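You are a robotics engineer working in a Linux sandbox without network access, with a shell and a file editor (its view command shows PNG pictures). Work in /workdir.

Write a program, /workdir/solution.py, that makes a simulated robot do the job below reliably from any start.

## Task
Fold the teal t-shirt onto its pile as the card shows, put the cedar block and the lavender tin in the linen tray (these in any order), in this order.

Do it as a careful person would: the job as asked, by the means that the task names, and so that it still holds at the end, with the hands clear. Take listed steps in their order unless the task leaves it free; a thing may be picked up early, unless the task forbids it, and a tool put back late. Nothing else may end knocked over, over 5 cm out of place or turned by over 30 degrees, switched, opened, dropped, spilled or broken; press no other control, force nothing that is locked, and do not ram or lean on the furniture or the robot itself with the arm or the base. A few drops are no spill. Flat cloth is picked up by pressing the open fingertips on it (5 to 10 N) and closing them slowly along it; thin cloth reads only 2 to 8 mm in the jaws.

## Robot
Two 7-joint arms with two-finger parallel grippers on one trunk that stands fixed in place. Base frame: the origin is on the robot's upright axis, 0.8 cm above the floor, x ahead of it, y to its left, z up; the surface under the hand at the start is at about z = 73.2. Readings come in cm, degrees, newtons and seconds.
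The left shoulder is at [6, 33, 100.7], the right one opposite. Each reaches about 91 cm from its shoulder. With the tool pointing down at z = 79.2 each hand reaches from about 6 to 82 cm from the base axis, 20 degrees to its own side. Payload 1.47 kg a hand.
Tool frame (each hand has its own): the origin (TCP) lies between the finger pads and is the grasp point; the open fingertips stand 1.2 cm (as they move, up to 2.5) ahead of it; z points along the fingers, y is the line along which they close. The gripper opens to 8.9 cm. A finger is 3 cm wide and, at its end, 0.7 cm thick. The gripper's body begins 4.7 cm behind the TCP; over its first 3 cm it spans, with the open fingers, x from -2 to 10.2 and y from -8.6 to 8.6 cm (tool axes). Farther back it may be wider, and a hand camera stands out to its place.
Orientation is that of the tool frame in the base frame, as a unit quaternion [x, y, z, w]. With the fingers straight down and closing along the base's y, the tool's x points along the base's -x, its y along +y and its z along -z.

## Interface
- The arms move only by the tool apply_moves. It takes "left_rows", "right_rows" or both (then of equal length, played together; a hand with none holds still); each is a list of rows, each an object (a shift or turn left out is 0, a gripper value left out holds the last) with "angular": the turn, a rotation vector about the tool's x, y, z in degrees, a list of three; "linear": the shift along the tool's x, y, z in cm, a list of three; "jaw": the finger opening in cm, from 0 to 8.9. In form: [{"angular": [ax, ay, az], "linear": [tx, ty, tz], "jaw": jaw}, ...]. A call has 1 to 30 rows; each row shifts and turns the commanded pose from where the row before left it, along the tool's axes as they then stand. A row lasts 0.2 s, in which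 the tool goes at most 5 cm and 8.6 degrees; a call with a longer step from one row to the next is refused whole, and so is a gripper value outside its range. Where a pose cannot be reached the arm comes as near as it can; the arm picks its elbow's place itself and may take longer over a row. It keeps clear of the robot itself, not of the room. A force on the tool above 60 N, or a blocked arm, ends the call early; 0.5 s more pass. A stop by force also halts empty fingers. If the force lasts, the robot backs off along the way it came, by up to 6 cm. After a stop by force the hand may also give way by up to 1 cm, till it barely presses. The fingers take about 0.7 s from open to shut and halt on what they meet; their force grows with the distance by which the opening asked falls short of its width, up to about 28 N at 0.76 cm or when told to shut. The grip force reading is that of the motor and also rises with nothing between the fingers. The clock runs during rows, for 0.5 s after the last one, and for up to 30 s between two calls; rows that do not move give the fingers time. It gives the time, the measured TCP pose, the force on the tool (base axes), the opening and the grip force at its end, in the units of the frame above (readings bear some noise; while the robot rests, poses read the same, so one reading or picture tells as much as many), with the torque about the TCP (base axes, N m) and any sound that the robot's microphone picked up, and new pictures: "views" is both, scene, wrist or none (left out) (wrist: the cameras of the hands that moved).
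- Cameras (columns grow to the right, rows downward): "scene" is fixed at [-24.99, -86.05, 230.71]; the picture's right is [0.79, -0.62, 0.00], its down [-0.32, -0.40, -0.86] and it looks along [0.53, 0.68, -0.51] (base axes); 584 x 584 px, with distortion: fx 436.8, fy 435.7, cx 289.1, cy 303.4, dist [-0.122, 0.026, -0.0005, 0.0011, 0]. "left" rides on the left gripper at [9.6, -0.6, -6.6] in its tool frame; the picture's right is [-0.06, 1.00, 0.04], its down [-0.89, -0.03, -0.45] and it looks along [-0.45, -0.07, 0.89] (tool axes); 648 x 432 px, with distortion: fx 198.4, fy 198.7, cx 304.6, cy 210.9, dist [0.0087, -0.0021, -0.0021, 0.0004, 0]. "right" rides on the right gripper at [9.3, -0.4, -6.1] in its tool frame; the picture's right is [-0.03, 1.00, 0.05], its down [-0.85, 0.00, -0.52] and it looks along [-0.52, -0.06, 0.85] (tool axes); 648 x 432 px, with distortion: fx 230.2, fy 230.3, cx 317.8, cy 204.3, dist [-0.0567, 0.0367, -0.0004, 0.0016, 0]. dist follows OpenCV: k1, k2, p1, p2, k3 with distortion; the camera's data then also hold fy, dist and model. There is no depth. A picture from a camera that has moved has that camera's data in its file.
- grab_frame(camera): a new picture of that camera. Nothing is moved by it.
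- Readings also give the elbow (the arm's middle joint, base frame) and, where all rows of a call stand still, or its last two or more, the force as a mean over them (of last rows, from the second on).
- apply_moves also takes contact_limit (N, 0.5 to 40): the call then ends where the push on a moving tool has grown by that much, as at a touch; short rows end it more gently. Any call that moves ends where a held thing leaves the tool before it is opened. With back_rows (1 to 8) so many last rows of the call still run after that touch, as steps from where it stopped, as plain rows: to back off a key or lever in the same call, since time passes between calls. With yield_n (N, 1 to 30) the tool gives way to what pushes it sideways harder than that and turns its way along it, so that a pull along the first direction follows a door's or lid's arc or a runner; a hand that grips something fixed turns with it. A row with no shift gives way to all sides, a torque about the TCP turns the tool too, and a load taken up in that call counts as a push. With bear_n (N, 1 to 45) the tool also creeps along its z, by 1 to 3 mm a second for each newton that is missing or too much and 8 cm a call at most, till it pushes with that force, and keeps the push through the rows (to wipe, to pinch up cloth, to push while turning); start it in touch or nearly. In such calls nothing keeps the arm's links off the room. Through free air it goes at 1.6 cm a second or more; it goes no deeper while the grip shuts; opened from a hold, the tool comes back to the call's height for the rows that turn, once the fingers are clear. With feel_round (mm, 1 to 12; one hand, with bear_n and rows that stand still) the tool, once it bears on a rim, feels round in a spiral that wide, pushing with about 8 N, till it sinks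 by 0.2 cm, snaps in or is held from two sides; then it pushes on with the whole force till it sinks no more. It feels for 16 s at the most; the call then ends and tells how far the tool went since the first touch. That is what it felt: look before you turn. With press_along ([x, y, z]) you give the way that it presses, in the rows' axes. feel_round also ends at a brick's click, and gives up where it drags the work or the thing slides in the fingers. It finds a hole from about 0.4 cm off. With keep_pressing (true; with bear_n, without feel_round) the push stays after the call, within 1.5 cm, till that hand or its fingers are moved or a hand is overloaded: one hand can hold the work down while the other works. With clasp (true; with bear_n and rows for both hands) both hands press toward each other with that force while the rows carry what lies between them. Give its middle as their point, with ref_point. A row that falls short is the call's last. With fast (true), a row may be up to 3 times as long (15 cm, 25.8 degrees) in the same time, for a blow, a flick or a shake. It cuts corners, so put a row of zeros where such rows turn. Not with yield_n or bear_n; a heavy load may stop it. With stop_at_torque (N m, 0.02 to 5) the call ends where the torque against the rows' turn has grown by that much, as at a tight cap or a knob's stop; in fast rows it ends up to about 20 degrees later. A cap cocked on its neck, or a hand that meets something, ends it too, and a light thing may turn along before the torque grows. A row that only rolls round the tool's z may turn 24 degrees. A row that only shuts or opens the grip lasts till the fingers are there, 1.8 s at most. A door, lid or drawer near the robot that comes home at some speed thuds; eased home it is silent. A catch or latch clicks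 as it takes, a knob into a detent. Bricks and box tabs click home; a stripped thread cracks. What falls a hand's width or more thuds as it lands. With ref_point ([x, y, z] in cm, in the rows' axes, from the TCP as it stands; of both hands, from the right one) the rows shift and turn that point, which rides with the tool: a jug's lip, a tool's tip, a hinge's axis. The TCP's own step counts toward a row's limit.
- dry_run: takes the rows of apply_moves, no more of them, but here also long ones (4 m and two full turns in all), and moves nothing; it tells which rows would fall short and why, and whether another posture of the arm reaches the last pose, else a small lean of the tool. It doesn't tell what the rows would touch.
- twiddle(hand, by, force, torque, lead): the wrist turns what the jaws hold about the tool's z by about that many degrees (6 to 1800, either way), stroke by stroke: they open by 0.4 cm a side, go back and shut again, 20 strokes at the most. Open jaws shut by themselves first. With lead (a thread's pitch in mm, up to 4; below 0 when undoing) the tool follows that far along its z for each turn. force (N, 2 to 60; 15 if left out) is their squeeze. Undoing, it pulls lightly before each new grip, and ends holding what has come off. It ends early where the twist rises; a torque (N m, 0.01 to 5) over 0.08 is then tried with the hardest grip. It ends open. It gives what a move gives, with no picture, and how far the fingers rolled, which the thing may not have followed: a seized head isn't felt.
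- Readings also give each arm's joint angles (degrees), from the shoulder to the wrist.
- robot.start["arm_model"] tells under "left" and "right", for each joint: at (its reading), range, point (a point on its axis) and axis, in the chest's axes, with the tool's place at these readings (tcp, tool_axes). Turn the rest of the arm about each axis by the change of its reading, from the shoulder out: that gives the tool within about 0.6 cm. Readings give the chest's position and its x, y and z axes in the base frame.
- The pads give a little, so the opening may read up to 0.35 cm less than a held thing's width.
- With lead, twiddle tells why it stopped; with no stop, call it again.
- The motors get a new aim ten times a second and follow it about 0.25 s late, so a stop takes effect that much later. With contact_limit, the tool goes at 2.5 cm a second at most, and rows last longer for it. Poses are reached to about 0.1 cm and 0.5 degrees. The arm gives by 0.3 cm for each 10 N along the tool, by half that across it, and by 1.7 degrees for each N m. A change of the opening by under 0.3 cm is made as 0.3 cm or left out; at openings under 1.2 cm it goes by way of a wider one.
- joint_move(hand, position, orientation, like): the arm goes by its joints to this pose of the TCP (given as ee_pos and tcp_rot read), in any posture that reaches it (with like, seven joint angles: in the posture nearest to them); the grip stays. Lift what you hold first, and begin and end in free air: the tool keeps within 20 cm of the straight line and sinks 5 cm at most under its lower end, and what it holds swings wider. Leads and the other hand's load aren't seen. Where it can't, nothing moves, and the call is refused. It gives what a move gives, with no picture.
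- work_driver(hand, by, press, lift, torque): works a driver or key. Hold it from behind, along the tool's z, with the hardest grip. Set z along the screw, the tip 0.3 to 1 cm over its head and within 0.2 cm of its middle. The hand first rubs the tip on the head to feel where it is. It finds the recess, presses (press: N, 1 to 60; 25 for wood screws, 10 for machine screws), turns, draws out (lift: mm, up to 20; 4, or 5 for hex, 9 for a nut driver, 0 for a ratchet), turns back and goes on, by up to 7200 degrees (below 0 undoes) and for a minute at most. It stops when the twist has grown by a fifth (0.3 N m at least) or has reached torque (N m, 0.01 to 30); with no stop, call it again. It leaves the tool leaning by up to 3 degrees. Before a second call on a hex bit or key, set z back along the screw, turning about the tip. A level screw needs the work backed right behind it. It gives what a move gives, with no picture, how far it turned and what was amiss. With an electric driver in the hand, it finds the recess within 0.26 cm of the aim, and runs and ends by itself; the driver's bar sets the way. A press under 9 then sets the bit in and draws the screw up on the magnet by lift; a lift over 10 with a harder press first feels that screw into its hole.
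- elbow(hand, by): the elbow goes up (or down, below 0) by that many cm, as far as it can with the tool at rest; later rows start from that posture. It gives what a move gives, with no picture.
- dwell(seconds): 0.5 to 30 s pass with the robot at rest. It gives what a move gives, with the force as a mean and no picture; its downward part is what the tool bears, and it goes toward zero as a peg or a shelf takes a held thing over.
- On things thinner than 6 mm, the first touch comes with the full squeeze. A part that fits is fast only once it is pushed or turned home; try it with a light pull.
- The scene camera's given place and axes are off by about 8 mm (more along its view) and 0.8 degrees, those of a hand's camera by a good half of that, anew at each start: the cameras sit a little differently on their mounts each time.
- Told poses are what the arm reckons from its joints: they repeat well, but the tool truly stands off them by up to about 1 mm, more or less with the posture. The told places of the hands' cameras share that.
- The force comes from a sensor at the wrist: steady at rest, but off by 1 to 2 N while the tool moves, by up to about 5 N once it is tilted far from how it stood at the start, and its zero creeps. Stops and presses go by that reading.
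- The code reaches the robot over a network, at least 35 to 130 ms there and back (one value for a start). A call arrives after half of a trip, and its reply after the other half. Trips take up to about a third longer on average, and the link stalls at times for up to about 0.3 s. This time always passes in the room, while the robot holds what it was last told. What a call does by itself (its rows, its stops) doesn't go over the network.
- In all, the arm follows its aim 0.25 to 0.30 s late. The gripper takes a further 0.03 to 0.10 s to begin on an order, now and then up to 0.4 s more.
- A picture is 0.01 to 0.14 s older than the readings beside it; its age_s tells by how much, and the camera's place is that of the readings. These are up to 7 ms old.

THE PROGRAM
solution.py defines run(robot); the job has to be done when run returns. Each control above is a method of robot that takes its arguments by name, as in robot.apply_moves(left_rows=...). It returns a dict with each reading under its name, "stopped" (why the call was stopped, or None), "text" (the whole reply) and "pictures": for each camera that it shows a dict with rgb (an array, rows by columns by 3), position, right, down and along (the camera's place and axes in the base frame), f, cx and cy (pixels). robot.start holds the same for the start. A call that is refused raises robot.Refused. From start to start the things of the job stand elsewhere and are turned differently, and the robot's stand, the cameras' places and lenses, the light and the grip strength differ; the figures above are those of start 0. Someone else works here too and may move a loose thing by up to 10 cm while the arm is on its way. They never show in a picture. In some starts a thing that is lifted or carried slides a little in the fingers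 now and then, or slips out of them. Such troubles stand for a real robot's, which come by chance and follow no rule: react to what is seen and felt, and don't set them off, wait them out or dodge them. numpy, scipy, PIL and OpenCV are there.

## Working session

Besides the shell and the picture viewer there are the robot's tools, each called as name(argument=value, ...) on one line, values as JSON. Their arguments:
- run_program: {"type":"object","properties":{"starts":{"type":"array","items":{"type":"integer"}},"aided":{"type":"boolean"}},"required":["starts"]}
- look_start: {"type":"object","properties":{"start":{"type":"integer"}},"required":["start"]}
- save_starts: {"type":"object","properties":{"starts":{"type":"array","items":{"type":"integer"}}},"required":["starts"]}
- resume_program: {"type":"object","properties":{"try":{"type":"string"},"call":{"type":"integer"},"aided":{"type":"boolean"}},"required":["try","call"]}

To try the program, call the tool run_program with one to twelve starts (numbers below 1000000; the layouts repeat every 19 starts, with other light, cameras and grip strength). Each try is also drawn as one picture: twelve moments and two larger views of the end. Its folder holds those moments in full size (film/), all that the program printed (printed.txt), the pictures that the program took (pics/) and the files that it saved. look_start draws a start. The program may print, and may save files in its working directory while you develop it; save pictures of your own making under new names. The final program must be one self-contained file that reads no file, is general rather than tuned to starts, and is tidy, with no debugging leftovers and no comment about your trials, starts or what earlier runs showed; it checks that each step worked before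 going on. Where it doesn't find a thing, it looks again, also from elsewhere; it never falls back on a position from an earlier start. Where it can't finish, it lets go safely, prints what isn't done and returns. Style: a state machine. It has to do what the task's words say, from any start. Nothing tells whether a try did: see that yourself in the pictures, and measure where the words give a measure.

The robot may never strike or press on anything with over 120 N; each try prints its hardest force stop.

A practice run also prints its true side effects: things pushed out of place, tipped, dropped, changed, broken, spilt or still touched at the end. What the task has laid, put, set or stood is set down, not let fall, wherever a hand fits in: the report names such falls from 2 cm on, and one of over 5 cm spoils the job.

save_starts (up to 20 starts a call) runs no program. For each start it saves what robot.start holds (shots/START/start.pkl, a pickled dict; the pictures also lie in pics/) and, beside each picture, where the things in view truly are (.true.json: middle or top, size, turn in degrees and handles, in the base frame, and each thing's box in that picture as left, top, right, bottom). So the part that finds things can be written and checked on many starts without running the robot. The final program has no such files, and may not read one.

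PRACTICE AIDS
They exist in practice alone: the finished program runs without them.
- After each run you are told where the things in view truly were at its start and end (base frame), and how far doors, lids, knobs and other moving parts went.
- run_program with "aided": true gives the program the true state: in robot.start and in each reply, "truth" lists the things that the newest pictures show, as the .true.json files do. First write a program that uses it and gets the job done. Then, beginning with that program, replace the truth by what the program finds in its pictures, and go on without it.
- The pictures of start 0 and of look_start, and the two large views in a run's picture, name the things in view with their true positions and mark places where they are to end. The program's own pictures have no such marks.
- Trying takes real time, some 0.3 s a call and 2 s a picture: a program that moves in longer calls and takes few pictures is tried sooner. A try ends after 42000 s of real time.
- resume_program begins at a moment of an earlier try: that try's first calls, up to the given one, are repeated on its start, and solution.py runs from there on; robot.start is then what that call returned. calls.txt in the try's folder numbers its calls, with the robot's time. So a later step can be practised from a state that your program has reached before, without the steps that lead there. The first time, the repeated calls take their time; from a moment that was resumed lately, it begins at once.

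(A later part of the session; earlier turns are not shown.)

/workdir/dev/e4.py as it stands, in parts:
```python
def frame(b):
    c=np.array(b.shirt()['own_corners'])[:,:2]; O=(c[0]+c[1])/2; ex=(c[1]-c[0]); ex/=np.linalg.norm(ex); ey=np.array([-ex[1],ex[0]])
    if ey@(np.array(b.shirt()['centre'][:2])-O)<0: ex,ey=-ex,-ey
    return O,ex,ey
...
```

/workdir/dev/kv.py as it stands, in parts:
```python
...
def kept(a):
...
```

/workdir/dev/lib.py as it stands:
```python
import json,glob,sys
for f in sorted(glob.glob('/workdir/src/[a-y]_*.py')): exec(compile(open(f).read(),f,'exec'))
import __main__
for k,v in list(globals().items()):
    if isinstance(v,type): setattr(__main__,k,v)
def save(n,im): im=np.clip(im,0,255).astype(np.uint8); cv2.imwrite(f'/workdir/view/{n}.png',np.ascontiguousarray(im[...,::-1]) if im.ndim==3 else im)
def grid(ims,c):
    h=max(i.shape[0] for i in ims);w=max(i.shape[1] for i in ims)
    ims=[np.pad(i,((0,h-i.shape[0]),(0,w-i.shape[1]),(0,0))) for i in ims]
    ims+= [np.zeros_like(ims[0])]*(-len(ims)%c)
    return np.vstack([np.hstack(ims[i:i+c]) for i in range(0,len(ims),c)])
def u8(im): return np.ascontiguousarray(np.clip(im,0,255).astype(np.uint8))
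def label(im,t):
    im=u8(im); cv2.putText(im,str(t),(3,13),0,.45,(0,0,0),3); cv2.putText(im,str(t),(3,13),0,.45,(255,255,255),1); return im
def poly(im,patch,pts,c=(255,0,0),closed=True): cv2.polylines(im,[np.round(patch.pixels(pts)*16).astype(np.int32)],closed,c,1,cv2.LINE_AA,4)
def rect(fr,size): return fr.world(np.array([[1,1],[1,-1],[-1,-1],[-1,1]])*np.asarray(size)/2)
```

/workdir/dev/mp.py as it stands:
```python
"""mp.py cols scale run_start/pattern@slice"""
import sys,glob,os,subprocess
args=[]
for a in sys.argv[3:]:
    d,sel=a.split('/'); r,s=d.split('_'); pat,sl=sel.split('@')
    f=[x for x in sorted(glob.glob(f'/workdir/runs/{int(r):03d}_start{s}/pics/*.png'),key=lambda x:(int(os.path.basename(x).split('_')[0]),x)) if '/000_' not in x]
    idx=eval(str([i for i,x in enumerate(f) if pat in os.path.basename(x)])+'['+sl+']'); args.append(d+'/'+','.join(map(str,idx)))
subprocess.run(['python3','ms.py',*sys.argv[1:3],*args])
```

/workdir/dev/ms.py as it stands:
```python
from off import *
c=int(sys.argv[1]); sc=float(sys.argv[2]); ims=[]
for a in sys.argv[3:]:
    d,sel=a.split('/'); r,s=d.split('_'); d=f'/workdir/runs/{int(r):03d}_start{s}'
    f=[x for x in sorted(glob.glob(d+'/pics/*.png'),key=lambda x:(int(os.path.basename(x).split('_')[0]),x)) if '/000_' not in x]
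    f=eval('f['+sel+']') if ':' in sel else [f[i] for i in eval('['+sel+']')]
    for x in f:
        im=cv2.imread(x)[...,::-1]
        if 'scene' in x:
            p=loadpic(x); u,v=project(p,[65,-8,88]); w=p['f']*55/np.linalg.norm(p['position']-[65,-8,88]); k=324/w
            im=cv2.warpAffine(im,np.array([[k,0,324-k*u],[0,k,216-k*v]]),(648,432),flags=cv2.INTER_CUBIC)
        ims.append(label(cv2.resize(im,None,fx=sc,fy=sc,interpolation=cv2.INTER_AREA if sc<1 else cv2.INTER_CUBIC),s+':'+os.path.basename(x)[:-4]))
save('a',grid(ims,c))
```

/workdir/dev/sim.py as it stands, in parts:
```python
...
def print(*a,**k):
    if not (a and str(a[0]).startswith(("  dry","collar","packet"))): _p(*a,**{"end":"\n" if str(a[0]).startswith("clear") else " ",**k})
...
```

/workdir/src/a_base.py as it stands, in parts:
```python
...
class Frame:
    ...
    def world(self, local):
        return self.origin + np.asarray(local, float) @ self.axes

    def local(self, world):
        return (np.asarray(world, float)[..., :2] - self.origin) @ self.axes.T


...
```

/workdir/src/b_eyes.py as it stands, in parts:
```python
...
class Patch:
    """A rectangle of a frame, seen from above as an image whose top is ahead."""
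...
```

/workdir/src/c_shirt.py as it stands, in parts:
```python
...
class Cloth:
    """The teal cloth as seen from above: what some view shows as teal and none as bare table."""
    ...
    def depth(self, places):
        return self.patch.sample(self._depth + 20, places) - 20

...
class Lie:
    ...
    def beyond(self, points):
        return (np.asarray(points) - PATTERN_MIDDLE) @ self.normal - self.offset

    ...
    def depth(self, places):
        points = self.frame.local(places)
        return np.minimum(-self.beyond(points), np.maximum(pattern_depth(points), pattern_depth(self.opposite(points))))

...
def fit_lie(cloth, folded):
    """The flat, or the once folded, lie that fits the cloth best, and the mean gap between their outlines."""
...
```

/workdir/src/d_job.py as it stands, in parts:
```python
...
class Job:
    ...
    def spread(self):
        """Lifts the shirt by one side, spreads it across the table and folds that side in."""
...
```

View /workdir/view/a.png

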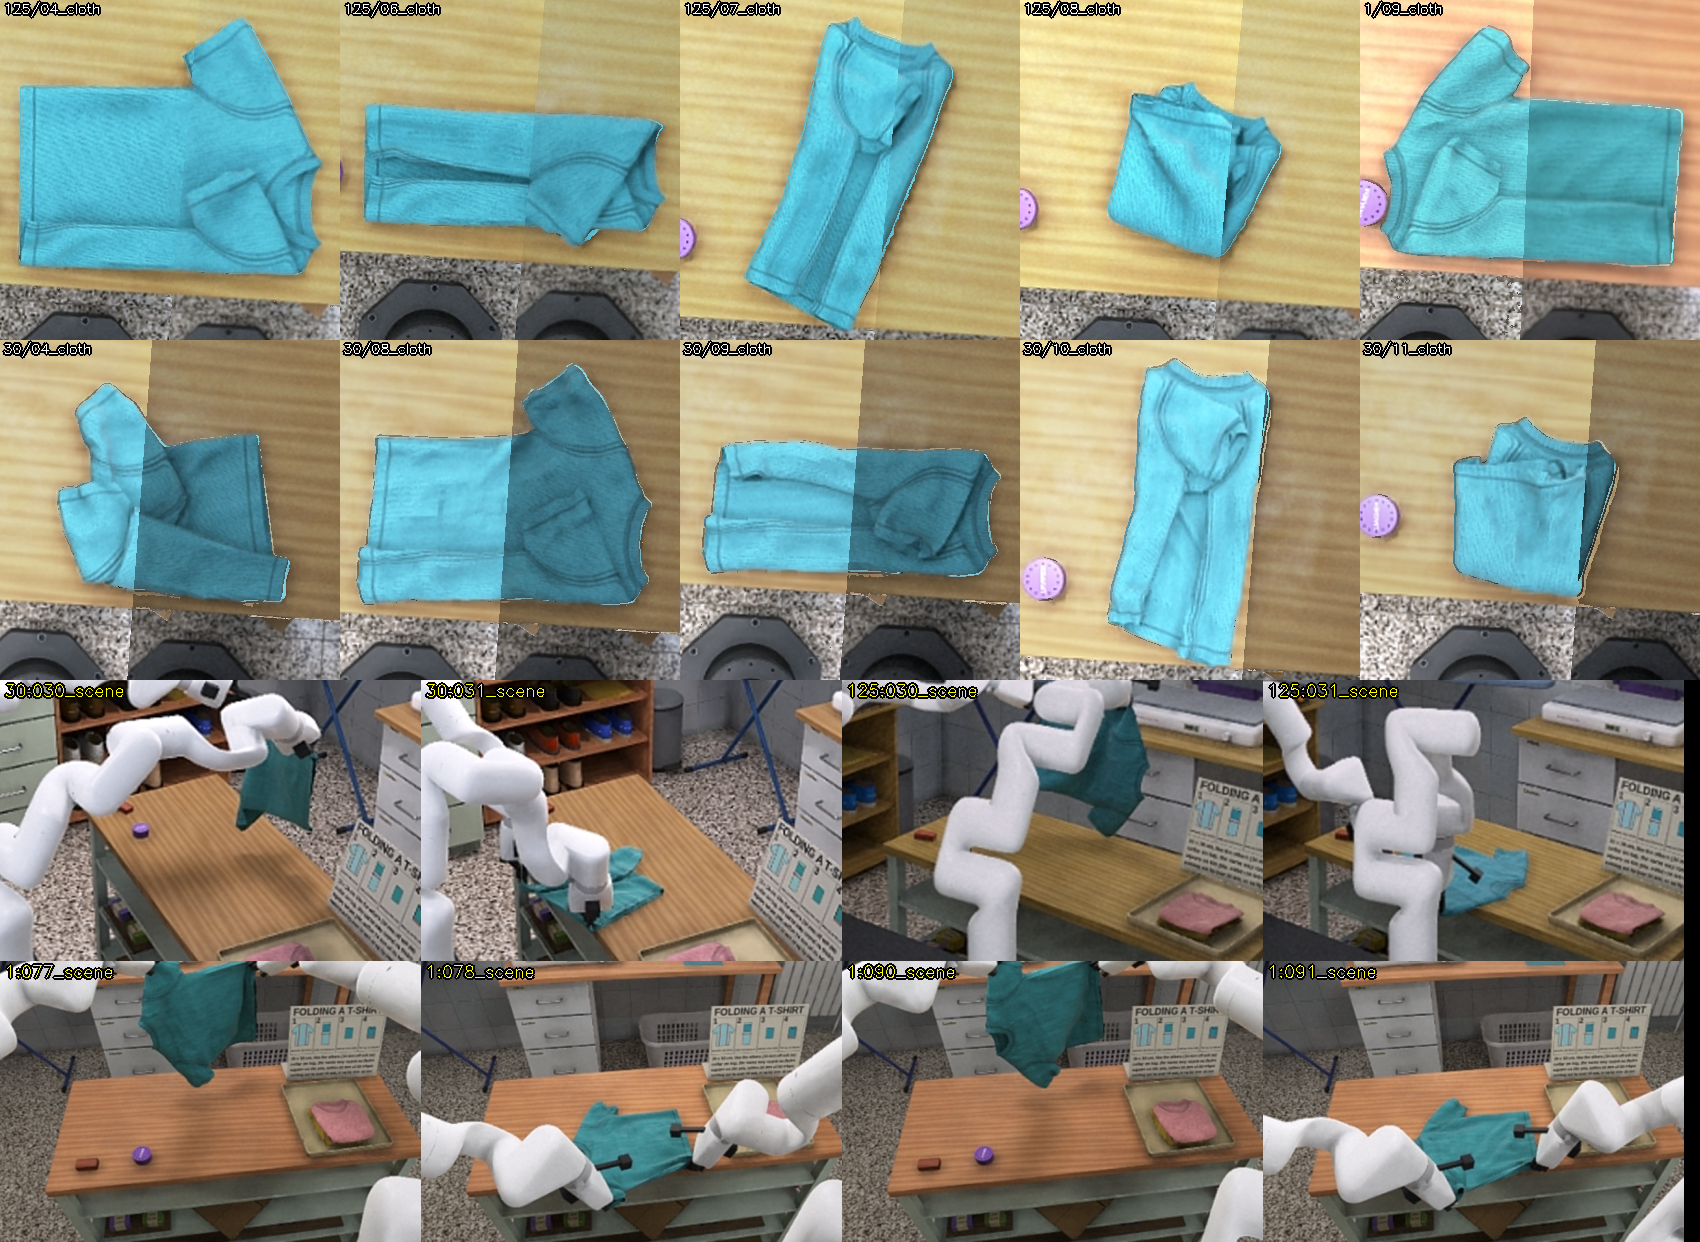

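```bash
cd /workdir/runs; grep -h HITCH 016_*/printed.txt | cut -c1-90 | sort | uniq -c; for s in 30 125; do grep -A6 'STATE stack' 016_start$s/printed.txt | cut -c1-170; done; for s in 11 49 2; do grep -B4 'HITCH the cloth is not' 016_start$s/printed.txt | cut -c1-160 | head -5; done
```

```text
      1 HITCH a move by the joints was refused: it found no way there; nothing moved
      5 HITCH a pinch took no cloth
      1 HITCH stopped in row 16 (right hand): the held thing left the tool; the commanded pose is 
      1 HITCH stopped in row 4 (left hand): the held thing left the tool; the commanded pose is no
      1 HITCH stopped in row 4 (right hand): the held thing left the tool; the commanded pose is n
      1 HITCH stopped in row 5 (right hand): the held thing left the tool; the commanded pose is n
      3 HITCH the cloth is not in the fingers
STATE stack t 212.2
packet [20. 19.] width 17.7 edge at [11.2 -1.9]
  stack n8 dt2.9 t215 r1290 | l [46.7 35.8 97.2] F1 8.89 q[ 32 -39 -35 150 -35  37  21] | r [ 56.1 -22.8 103.7] F1 8.84 q[-12 -19  25 134  -4  26  21] 
stack 45 -6
  pinch n10 dt2.7 t218 r1296 | l [46.7 35.8 97.2] F1 8.89 q[ 32 -39 -35 150 -35  37  21] | r [ 60.2 -10.4  76.3] F1 4.29 q[ -1  38  28  98 -23  49  43] 
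  pinch n7 dt2.0 t220 r1320 | l [46.7 35.8 97.2] F1 8.89 q[ 32 -39 -35 150 -35  37  21] | r [60.4 -8.5 75.8] F0 0.0 q[  1  40  27  95 -23  49  45] 
HITCH a pinch took no cloth
STATE stack t 136.7
packet [19.  18.6] width 17.2 edge at [13.4 -4.3]
  stack n8 dt2.5 t139 r735 | l [46.7 35.9 97.2] F2 8.89 q[ 51 -50 -49 147 -53  49  34] | r [ 56.  -22.9 103.5] F1 8.89 q[-11 -19  23 135  -5  26  20] 
stack 25 -5
  pinch n9 dt2.6 t142 r743 | l [46.8 35.8 97.3] F2 8.89 q[ 51 -50 -49 147 -53  49  34] | r [ 62.5 -13.   76.2] F0 4.81 q[ -2  40  26  94 -22  50  49] 
  pinch n7 dt2.0 t144 r772 | l [46.7 35.8 97.3] F2 8.89 q[ 51 -50 -49 147 -53  49  34] | r [ 63.1 -10.8  75.2] F1 0.0 q[  0  44  25  90 -23  50  51] 
HITCH a pinch took no cloth
  untangle n8 dt3.5 t73 r291 | l [46.9 35.9 97.3] F0 8.88 q[  4 -32  -9 151  -5  32  -1] | r [ 66.1 -19.7  88.2] F0 4.99 q[ 31  22 -24 104  30  40 -51] 
  pinch n5 dt1.6 t74 r293 | l [46.9 35.9 97.3] F0 8.88 q[  4 -32  -9 151  -5  32  -1] | r [ 67.7 -21.4  75.5] F0 4.99 q[ 22  36 -14 103  41  28 -64] 
  pinch n7 dt2.0 t76 r307 | l [46.9 35.9 97.3] F0 8.88 q[  4 -32  -9 151  -5  32  -1] | r [ 66.  -19.7  75. ] F0 0.0 q[ 24  35 -13 107  42  25 -63] 
  carry n9 dt3.2 t80 r312 | l [46.9 35.9 97.3] F0 8.88 q[  4 -32  -9 151  -5  32  -1] | r [ 68.1 -19.7 112.5] F0 0.0 q[ 42  11 -36  86  15  56 -19] 
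HITCH the cloth is not in the fingers
  untangle n7 dt3.2 t156 r1039 | l [67.4  5.4 88.4] F1 5.0 q[ 24  41   8  68 -27  68  91] | r [ 46.6 -44.2  97.3] F0 8.88 q[  3 -30 -20 148  -3  32 -14] 
  pinch n5 dt1.6 t158 r1042 | l [65.5  6.9 75.7] F1 5.0 q[ 24  45   5  83 -31  51  98] | r [ 46.6 -44.2  97.3] F0 8.88 q[  3 -30 -20 148  -3  32 -14] 
  pinch n7 dt2.0 t160 r1057 | l [67.4  5.4 74.6] F2 0.0 q[ 25  51   5  74 -30  54  97] | r [ 46.6 -44.2  97.3] F0 8.88 q[  3 -30 -20 148  -3  32 -14] 
  carry n18 dt5.1 t165 r1069 | l [ 69.9   5.3 112.4] F1 0.0 q[ -9  30  47  66 -21  61   0] | r [ 46.6 -44.2  97.3] F0 8.88 q[  3 -30 -20 148  -3  32 -14] 
HITCH the cloth is not in the fingers
```

```bash
cd /workdir/dev; cat > e6.py <<'E'
from kv import *
for s in (125,30,87,1,2,49):
    txt=open(f'/workdir/runs/016_start{s}/printed.txt').read()
    for m in re.finditer(r'STATE spread(?:(?!STATE).)*?\nspread (\w+) (-?\d+)((?:(?!HITCH).)*?)keep (\d+) cloth',txt,re.S):
        if 'HITCH' in m.group(0): continue
        k=int(m.group(4)); out=[]
        (n,(views,work,z,tr)),=kept(f'16_{s}/{k}'); pa=Patch(work,(-5,48),(-52,60),5); c=Cloth(views,pa,z+.3); lie,mf=fit_lie(c,True)
        if mf>.6: continue
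        (n0,(v0,_,_,tr0)),=kept(f'16_{s}/{k-1}'); c0=Cloth(v0,pa,z+.3)
        L=[l for l in m.group(3).split('\n') if l.startswith(('  pinch','  carry'))]
        tips=lambda l:[np.array(x.split(),float) for x in re.findall(r'\| [lr] \[([^]]*)\]',l)]
        gaps=lambda l:re.findall(r'F\d+ ([0-9.]+)',l)
        print(s,k,m.group(1),m.group(2),'centre a',work.local(lie.frame.world([(0,0),(33,0)]))[:,0],'crease',-lie.beyond(np.array([(0,0),(33.,0)])),'depth',c0.depth(np.array(tips(L[1]))[:,:2]),gaps(L[1]),gaps(L[3]),'laid',work.local(np.array(tips(L[-2]))).ravel(),np.array(tips(L[-2]))[:,2]-z)
E
python3 e6.py; python3 mp.py 4 0.65 16_1/078_@:2 16_125/031_@:2
```

```text
125 4 right -792 centre a [10.2 12. ] crease [7.7 8.6] depth [1.4 1.3] ['0.23', '0.21'] ['0.21', '0.16'] laid [-1.1 16.5 -8.9 -8.2] [0.7 0.8]
30 8 right 110 centre a [7.5 9.5] crease [5.7 5.7] depth [1.4 1.4] ['0.21', '0.21'] ['0.21', '0.21'] laid [-1.2 16.3 -8.8 -8.3] [1.  0.7]
87 8 left 3 centre a [ 5.4 11.6] crease [1.4 7.1] depth [1.4 1.8] ['0.2', '0.51'] ['0.2', '0.44'] laid [ -8.7   8.4  -1.1 -16.2] [0.7 0.8]
87 9 left 31 centre a [8.  5.3] crease [5.5 3.9] depth [1.2 0.9] ['0.2', '0.27'] ['0.2', '0.27'] laid [ -8.9   8.3  -1.1 -16.3] [0.8 0.8]
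87 10 left 15 centre a [8.7 9.7] crease [5.3 7.3] depth [1.3 1.1] ['0.24', '0.24'] ['0.24', '0.24'] laid [ -9.    8.2  -1.2 -16.5] [0.8 0.8]
87 11 left 20 centre a [8.8 9.7] crease [5.6 7.1] depth [0.8 0.8] ['0.2', '0.24'] ['0.2', '0.24'] laid [ -8.9   8.3  -1.1 -16.3] [0.8 0.7]
1 7 left 69 centre a [6.8 8.5] crease [4.5 5.1] depth [1.4 1.5] ['0.16', '0.24'] ['0.16', '0.24'] laid [ -8.9   8.1  -1.2 -16. ] [0.9 0.8]
1 8 left 23 centre a [8.7 7.1] crease [4.7 5.7] depth [1.2 1.2] ['0.2', '0.24'] ['0.24', '0.2'] laid [ -8.9   8.3  -1.3 -16. ] [0.8 0.9]
1 9 left 17 centre a [7.3 8.3] crease [4.7 6. ] depth [1.3 1.1] ['0.24', '0.28'] ['0.24', '0.28'] laid [ -8.8   8.2  -1.  -16.5] [0.8 0.6]
1 10 left 21 centre a [9.6 9.7] crease [5.3 7.7] depth [1.2 1.2] ['0.2', '0.2'] ['0.2', '0.2'] laid [ -8.9   8.2  -1.2 -16.2] [0.8 0.8]
1 11 left 19 centre a [8.2 7.5] crease [5.  5.4] depth [1. 1.] ['0.24', '0.28'] ['0.24', '0.28'] laid [ -8.8   8.1  -1.1 -16.4] [0.8 0.8]
2 13 left 108 centre a [7.1 8.9] crease [4.5 6.7] depth [1.7 2. ] ['0.2', '0.25'] ['0.2', '0.25'] laid [ -8.9   7.8  -1.1 -16.2] [0.7 0.8]
```

View /workdir/view/a.png

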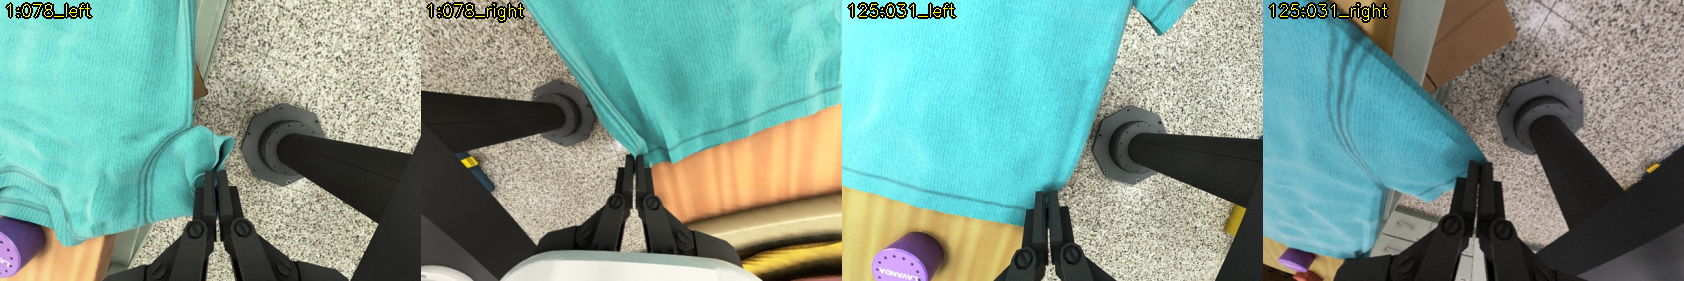

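```bash
cd /workdir; ls src dev; wc -l src/*; cat src/a_base.py
```

```text
dev:
base.py
build.sh
cam.py
d_job12.py
d_job15.py
e1.py
e2.py
e3.py
e4.py
e5.py
e6.py
fv.py
k2.py
k3.py
k4.py
kin.py
kv.py
lg.sh
lib.py
m.sh
mo.py
mock.py
mp.py
ms.py
off.py
s.sh
s1.py
s2.py
sheet.py
sim.py
t1.py
t2.py
t3.py
z10.py
z12.py
z14.py
z15.py

src:
a_base.py
b_eyes.py
c_shirt.py
d_job.py
z_dev.py
  274 src/a_base.py
  244 src/b_eyes.py
  147 src/c_shirt.py
  529 src/d_job.py
   27 src/z_dev.py
 1221 total
"""Folds the teal t-shirt onto its pile, then puts the cedar block and the lavender tin in the tray.

Lengths are in cm, angles in degrees and places in the base frame. Poses of a hand are those of its
fingertips. The job is a state machine (class Job): each state looks, acts and names the next state.
"""
from collections import Counter, namedtuple
import os, pickle, time, re  #D

import cv2
import numpy as np
from scipy import ndimage
from scipy.optimize import least_squares, minimize
from scipy.spatial.transform import Rotation

HANDS = ("left", "right")
SIDE = {"left": 1, "right": -1}
OTHER = {"left": "right", "right": "left"}
UP = np.array([0.0, 0.0, 1.0])
WIDE = 8.9                  # the jaws' widest opening
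FINGER_HALF_WIDTH = 1.45
FINGER_LENGTH = 2.5         # from the TCP to the tips of nearly shut fingers
CAMERA_MOUNT = np.array([9.5, 0.0, -6.4])
CAMERA_DOWN_TILT = 29       # the tilt at which a hand's camera looks straight down
EASY_STRETCH = 61.0
FULL_STRETCH = 64.0
ELBOW_UP = [20, -10, 0, 120, 0, 45, 0]
ROUGH_TABLE_Z = 73.7
T0 = time.time()  #D
START = int(os.getcwd().split('start')[-1].split('_')[0]) if 'start' in os.getcwd() else -1  #D
np.set_printoptions(precision=1, suppress=True, linewidth=200)  #D
KEPT = [0]  #D
def keep(name, thing):  #D
    KEPT[0] += 1; print('  keep', KEPT[0], name)  #D
    import __main__  #D
    for k, v in list(globals().items()):  #D
        if isinstance(v, type) and v.__module__ == '<run_path>': v.__module__ = '__main__'; setattr(__main__, k, v)  #D
    if START >= 0: pickle.dump(thing, open(f'k{KEPT[0]:03d}_{name}.pkl', 'wb'))  #D


class Hitch(Exception):
    """A step did not go as planned."""


# ---------------------------------------------------------------- geometry

def turn(axis, degrees):
    return Rotation.from_euler(axis, degrees, degrees=True).as_matrix()


def heading(degrees):
    return np.array([np.cos(np.radians(degrees)), np.sin(np.radians(degrees))])


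def bearing(vector):
    return float(np.degrees(np.arctan2(vector[1], vector[0])))


def wrap(degrees, period=360.0):
    return (degrees + period / 2) % period - period / 2


def length(vector):
    return float(np.linalg.norm(vector))


def unit(vector):
    return np.asarray(vector, float) / max(length(vector), 1e-9)


def at(xy, z):
    return np.array([xy[0], xy[1], z], float)


def blend(axes, other, share):
    """The orientation that lies this share of the way from one to the other."""
    return axes @ Rotation.from_rotvec(Rotation.from_matrix(axes.T @ other).as_rotvec() * share).as_matrix()


class Frame:
    """A level frame with coordinates (ahead, left)."""

    def __init__(self, origin, yaw):
        self.origin = np.array(origin[:2], float)
        self.yaw = float(yaw)
        self.axes = np.array([heading(yaw), heading(yaw + 90)])
        self.ahead, self.left = self.axes

    def world(self, local):
        return self.origin + np.asarray(local, float) @ self.axes

    def local(self, world):
        return (np.asarray(world, float)[..., :2] - self.origin) @ self.axes.T


# ---------------------------------------------------------------- the arms

Goal = namedtuple("Goal", "tip axes jaw", defaults=(None, None, None))


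def aim(yaw, tilt):
    """Tool axes with the fingers tilted from straight down toward yaw, and the camera on that side."""
    return turn("z", yaw) @ turn("y", -tilt) @ np.diag([1.0, -1.0, -1.0])


def level(yaw, pitch, side):
    """Tool axes with one finger over the other, heading toward yaw and pitched down; the camera is on this side."""
    return aim(yaw, 90 - pitch) @ turn("z", -90 * side)


def tip_offset(axes):
    """From the TCP to the lowest edge of the fingertips."""
    return axes @ [-FINGER_HALF_WIDTH * np.clip(axes[2, 0] / 0.4, -1, 1), 0, FINGER_LENGTH]


def shoulder(hand):
    return np.array([6.0, 33.0 * SIDE[hand], 100.7])


def outward(hand, place):
    """The bearing of a place from a hand's shoulder."""
    return bearing(np.asarray(place)[:2] - shoulder(hand)[:2])


def stretch(hand, tip, axes):
    """How far the upper arm and the forearm have to span for this pose."""
    wrist = tip - tip_offset(axes) - 24.7 * axes[:, 2] - shoulder(hand)
    along = wrist @ axes[:, 2]
    return float(np.hypot(along, np.sqrt(max(wrist @ wrist - along ** 2, 0)) - 7.6))


def reaching(hand, tip, yaw, least=0, most=65):
    """The axes of this yaw with the least tilt at which the hand reaches the place with ease."""
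    choices = [aim(yaw, tilt) for tilt in np.arange(least, most + 1, 2.5)]
    spans = np.array([stretch(hand, tip, axes) for axes in choices])
    return choices[int(np.argmax(spans <= max(EASY_STRETCH, spans.min() + 0.5)))]


def leaning(axes, toward, degrees):
    """These axes with the fingers swung toward a bearing."""
    return Rotation.from_rotvec(at(heading(toward - 90), 0) * degrees, degrees=True).as_matrix() @ axes


def within_reach(hand, goal, limit=FULL_STRETCH):
    """The goal with the fingers swung outward, and then drawn in, as far as the arm's length demands."""
    tip, axes = goal.tip, goal.axes
    while stretch(hand, tip, axes) > limit:
        swung = leaning(axes, outward(hand, tip), 2)
        if swung[2, 2] < -0.4 and stretch(hand, tip, swung) < stretch(hand, tip, axes) - 0.1:
            axes = swung
        else:
            tip = tip - at(0.3 * heading(outward(hand, tip)), 0)
    return Goal(tip, axes, goal.jaw)


def camera_at(place, yaw=0, tilt=CAMERA_DOWN_TILT):
    """The goal that brings a hand's camera to this place, with the fingers out of the way."""
    axes = aim(yaw, tilt)
    return Goal(np.asarray(place, float) - axes @ CAMERA_MOUNT + tip_offset(axes), axes, WIDE)


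class Leg:
    """A straight move of one or both hands to their goals; with ramp the jaws move evenly along it."""

    def __init__(self, goals, rows=1, step=4.8, ramp=False):
        self.goals, self.rows, self.step, self.ramp = goals, rows, step, ramp


class Arms:
    """Moves the hands through legs and keeps the newest readings."""

    def __init__(self, robot):
        self.robot = robot
        self.reply = robot.start
        self.jaw = dict.fromkeys(HANDS, WIDE)
        self.sunk = dict.fromkeys(HANDS, 0.0)   # how far a pressing hand's aim lies under its place

    def axes(self, hand):
        return Rotation.from_quat(self.reply[hand + "_tcp_rot"]).as_matrix()

    def tip(self, hand):
        return np.array(self.reply[hand + "_ee_pos"], float) + tip_offset(self.axes(hand))

    def gap(self, hand):
        return float(self.reply[hand + "_finger_gap"])

    def joints(self, hand):
        return np.array(self.reply[hand + "_joint angles"], float)

    def force(self, hand):
        return np.array(self.reply[hand + "_force"], float)

    def _tracks(self, legs, coarse=False):
        """For each hand that the legs name, its poses row by row, from where it is aimed now."""
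        tracks = {hand: [Goal(self.tip(hand) - self.sunk[hand] * UP, self.axes(hand), self.jaw[hand])]
                  for hand in HANDS if any(hand in leg.goals for leg in legs)}
        for leg in legs:
            count, ends = leg.rows, {}
            for hand, track in tracks.items():
                now = track[-1]
                end = Goal(*(old if new is None else new for old, new in zip(now, leg.goals.get(hand, Goal()))))
                end = within_reach(hand, end)
                angle = Rotation.from_matrix(now.axes.T @ end.axes).magnitude()
                count = max(count, int(np.ceil(max((length(end.tip - now.tip) + 6 * angle) / leg.step,
                                                   np.degrees(angle) / 8.4))))
                ends[hand] = now, end
            count = 1 if coarse else count
            for hand, (now, end) in ends.items():
                for share in np.arange(1, count + 1) / count:
                    jaw = now.jaw + (end.jaw - now.jaw) * share if leg.ramp else end.jaw
                    tracks[hand].append(Goal(now.tip + (end.tip - now.tip) * share,
                                             blend(now.axes, end.axes, share), jaw))
        return tracks

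    @staticmethod
    def _rows(track):
        rows = []
        for now, then in zip(track, track[1:]):
            shift = (then.tip - tip_offset(then.axes)) - (now.tip - tip_offset(now.axes))
            row = {"linear": (now.axes.T @ shift).tolist(),
                   "angular": Rotation.from_matrix(now.axes.T @ then.axes).as_rotvec(degrees=True).tolist()}
            if then.jaw != now.jaw:
                row["jaw"] = float(np.clip(then.jaw, 0, WIDE))
            rows.append(row)
        return rows

    def move(self, *legs, **options):
        """Plays the legs. Tells whether a touch that was asked for ended them; any other stop is a hitch."""
        tracks = self._tracks(legs)
        count = len(next(iter(tracks.values()))) - 1
        t = self.reply['time_s']  #D
        for first in range(0, count, 30):
            parts = {hand: track[first:first + 31] for hand, track in tracks.items()}
            try:
                self.reply = self.robot.apply_moves(
                    **{hand + "_rows": self._rows(part) for hand, part in parts.items()}, **options)
            except self.robot.Refused as refusal:
                raise Hitch(f"a move was refused: {refusal}") from refusal
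            self.show(count, t)  #D
            for hand, part in parts.items():
                self.jaw[hand] = part[-1].jaw
                self.sunk[hand] = 0.4 if "bear_n" in options else 0.0
            if self.reply["stopped"] and "contact_limit" in options:
                return True
            if self.reply["stopped"] or "out of reach" in self.reply["text"]:
                raise Hitch(self.reply["stopped"] or "a pose was out of reach")
        return False

    def can_move(self, *legs):
        """Whether the arms reach every pose of these legs without meeting each other."""
        rows = {hand + "_rows": self._rows(track) for hand, track in self._tracks(legs, coarse=True).items()}
        try:
            text = self.robot.dry_run(**rows)["text"]
            if 'fall short' in text: print('  dry n', re.sub(r'hand would fall short: row [0-9, ]*|\(1 is at the shoulder\)', '', text).replace('\n', ' ')[:250])  #D
            return "fall short" not in text
        except self.robot.Refused:
            return False

    def show(self, count, t):  #D
        import inspect; L = self.reply; f = inspect.currentframe().f_back.f_back  #D
        print(f"  {f.f_code.co_name} n{count} dt{L['time_s']-t:.1f} t{L['time_s']:.0f} r{time.time()-T0:.0f}", *[f"| {h[0]} {self.tip(h)} F{length(self.force(h)):.0f} {self.gap(h)} q{self.joints(h).astype(int)}" for h in HANDS], 'STOP ' + L['stopped'][:70] if L['stopped'] else '')  #D
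        for l in L['text'].split('\n'):  #D
            if not l.startswith(('time_s', 'left_', 'right_', 'chest', 'head pan', 'stopped', 'left joints', 'right joints', 'pictures')): print('     !', l[:220])  #D
    def swing(self, hand, goal, like=ELBOW_UP):
        """Brings an arm to a goal by its joints, in the posture that leaves it the most room."""
        try:
            self.reply = self.robot.joint_move(
                hand=hand, position=(goal.tip - tip_offset(goal.axes)).tolist(),
                orientation=Rotation.from_matrix(goal.axes).as_quat().tolist(), like=like)
        except self.robot.Refused as refusal:
            raise Hitch(f"a move by the joints was refused: {refusal}") from refusal
        self.sunk[hand] = 0.0
        self.show(0, 0)  #D
```

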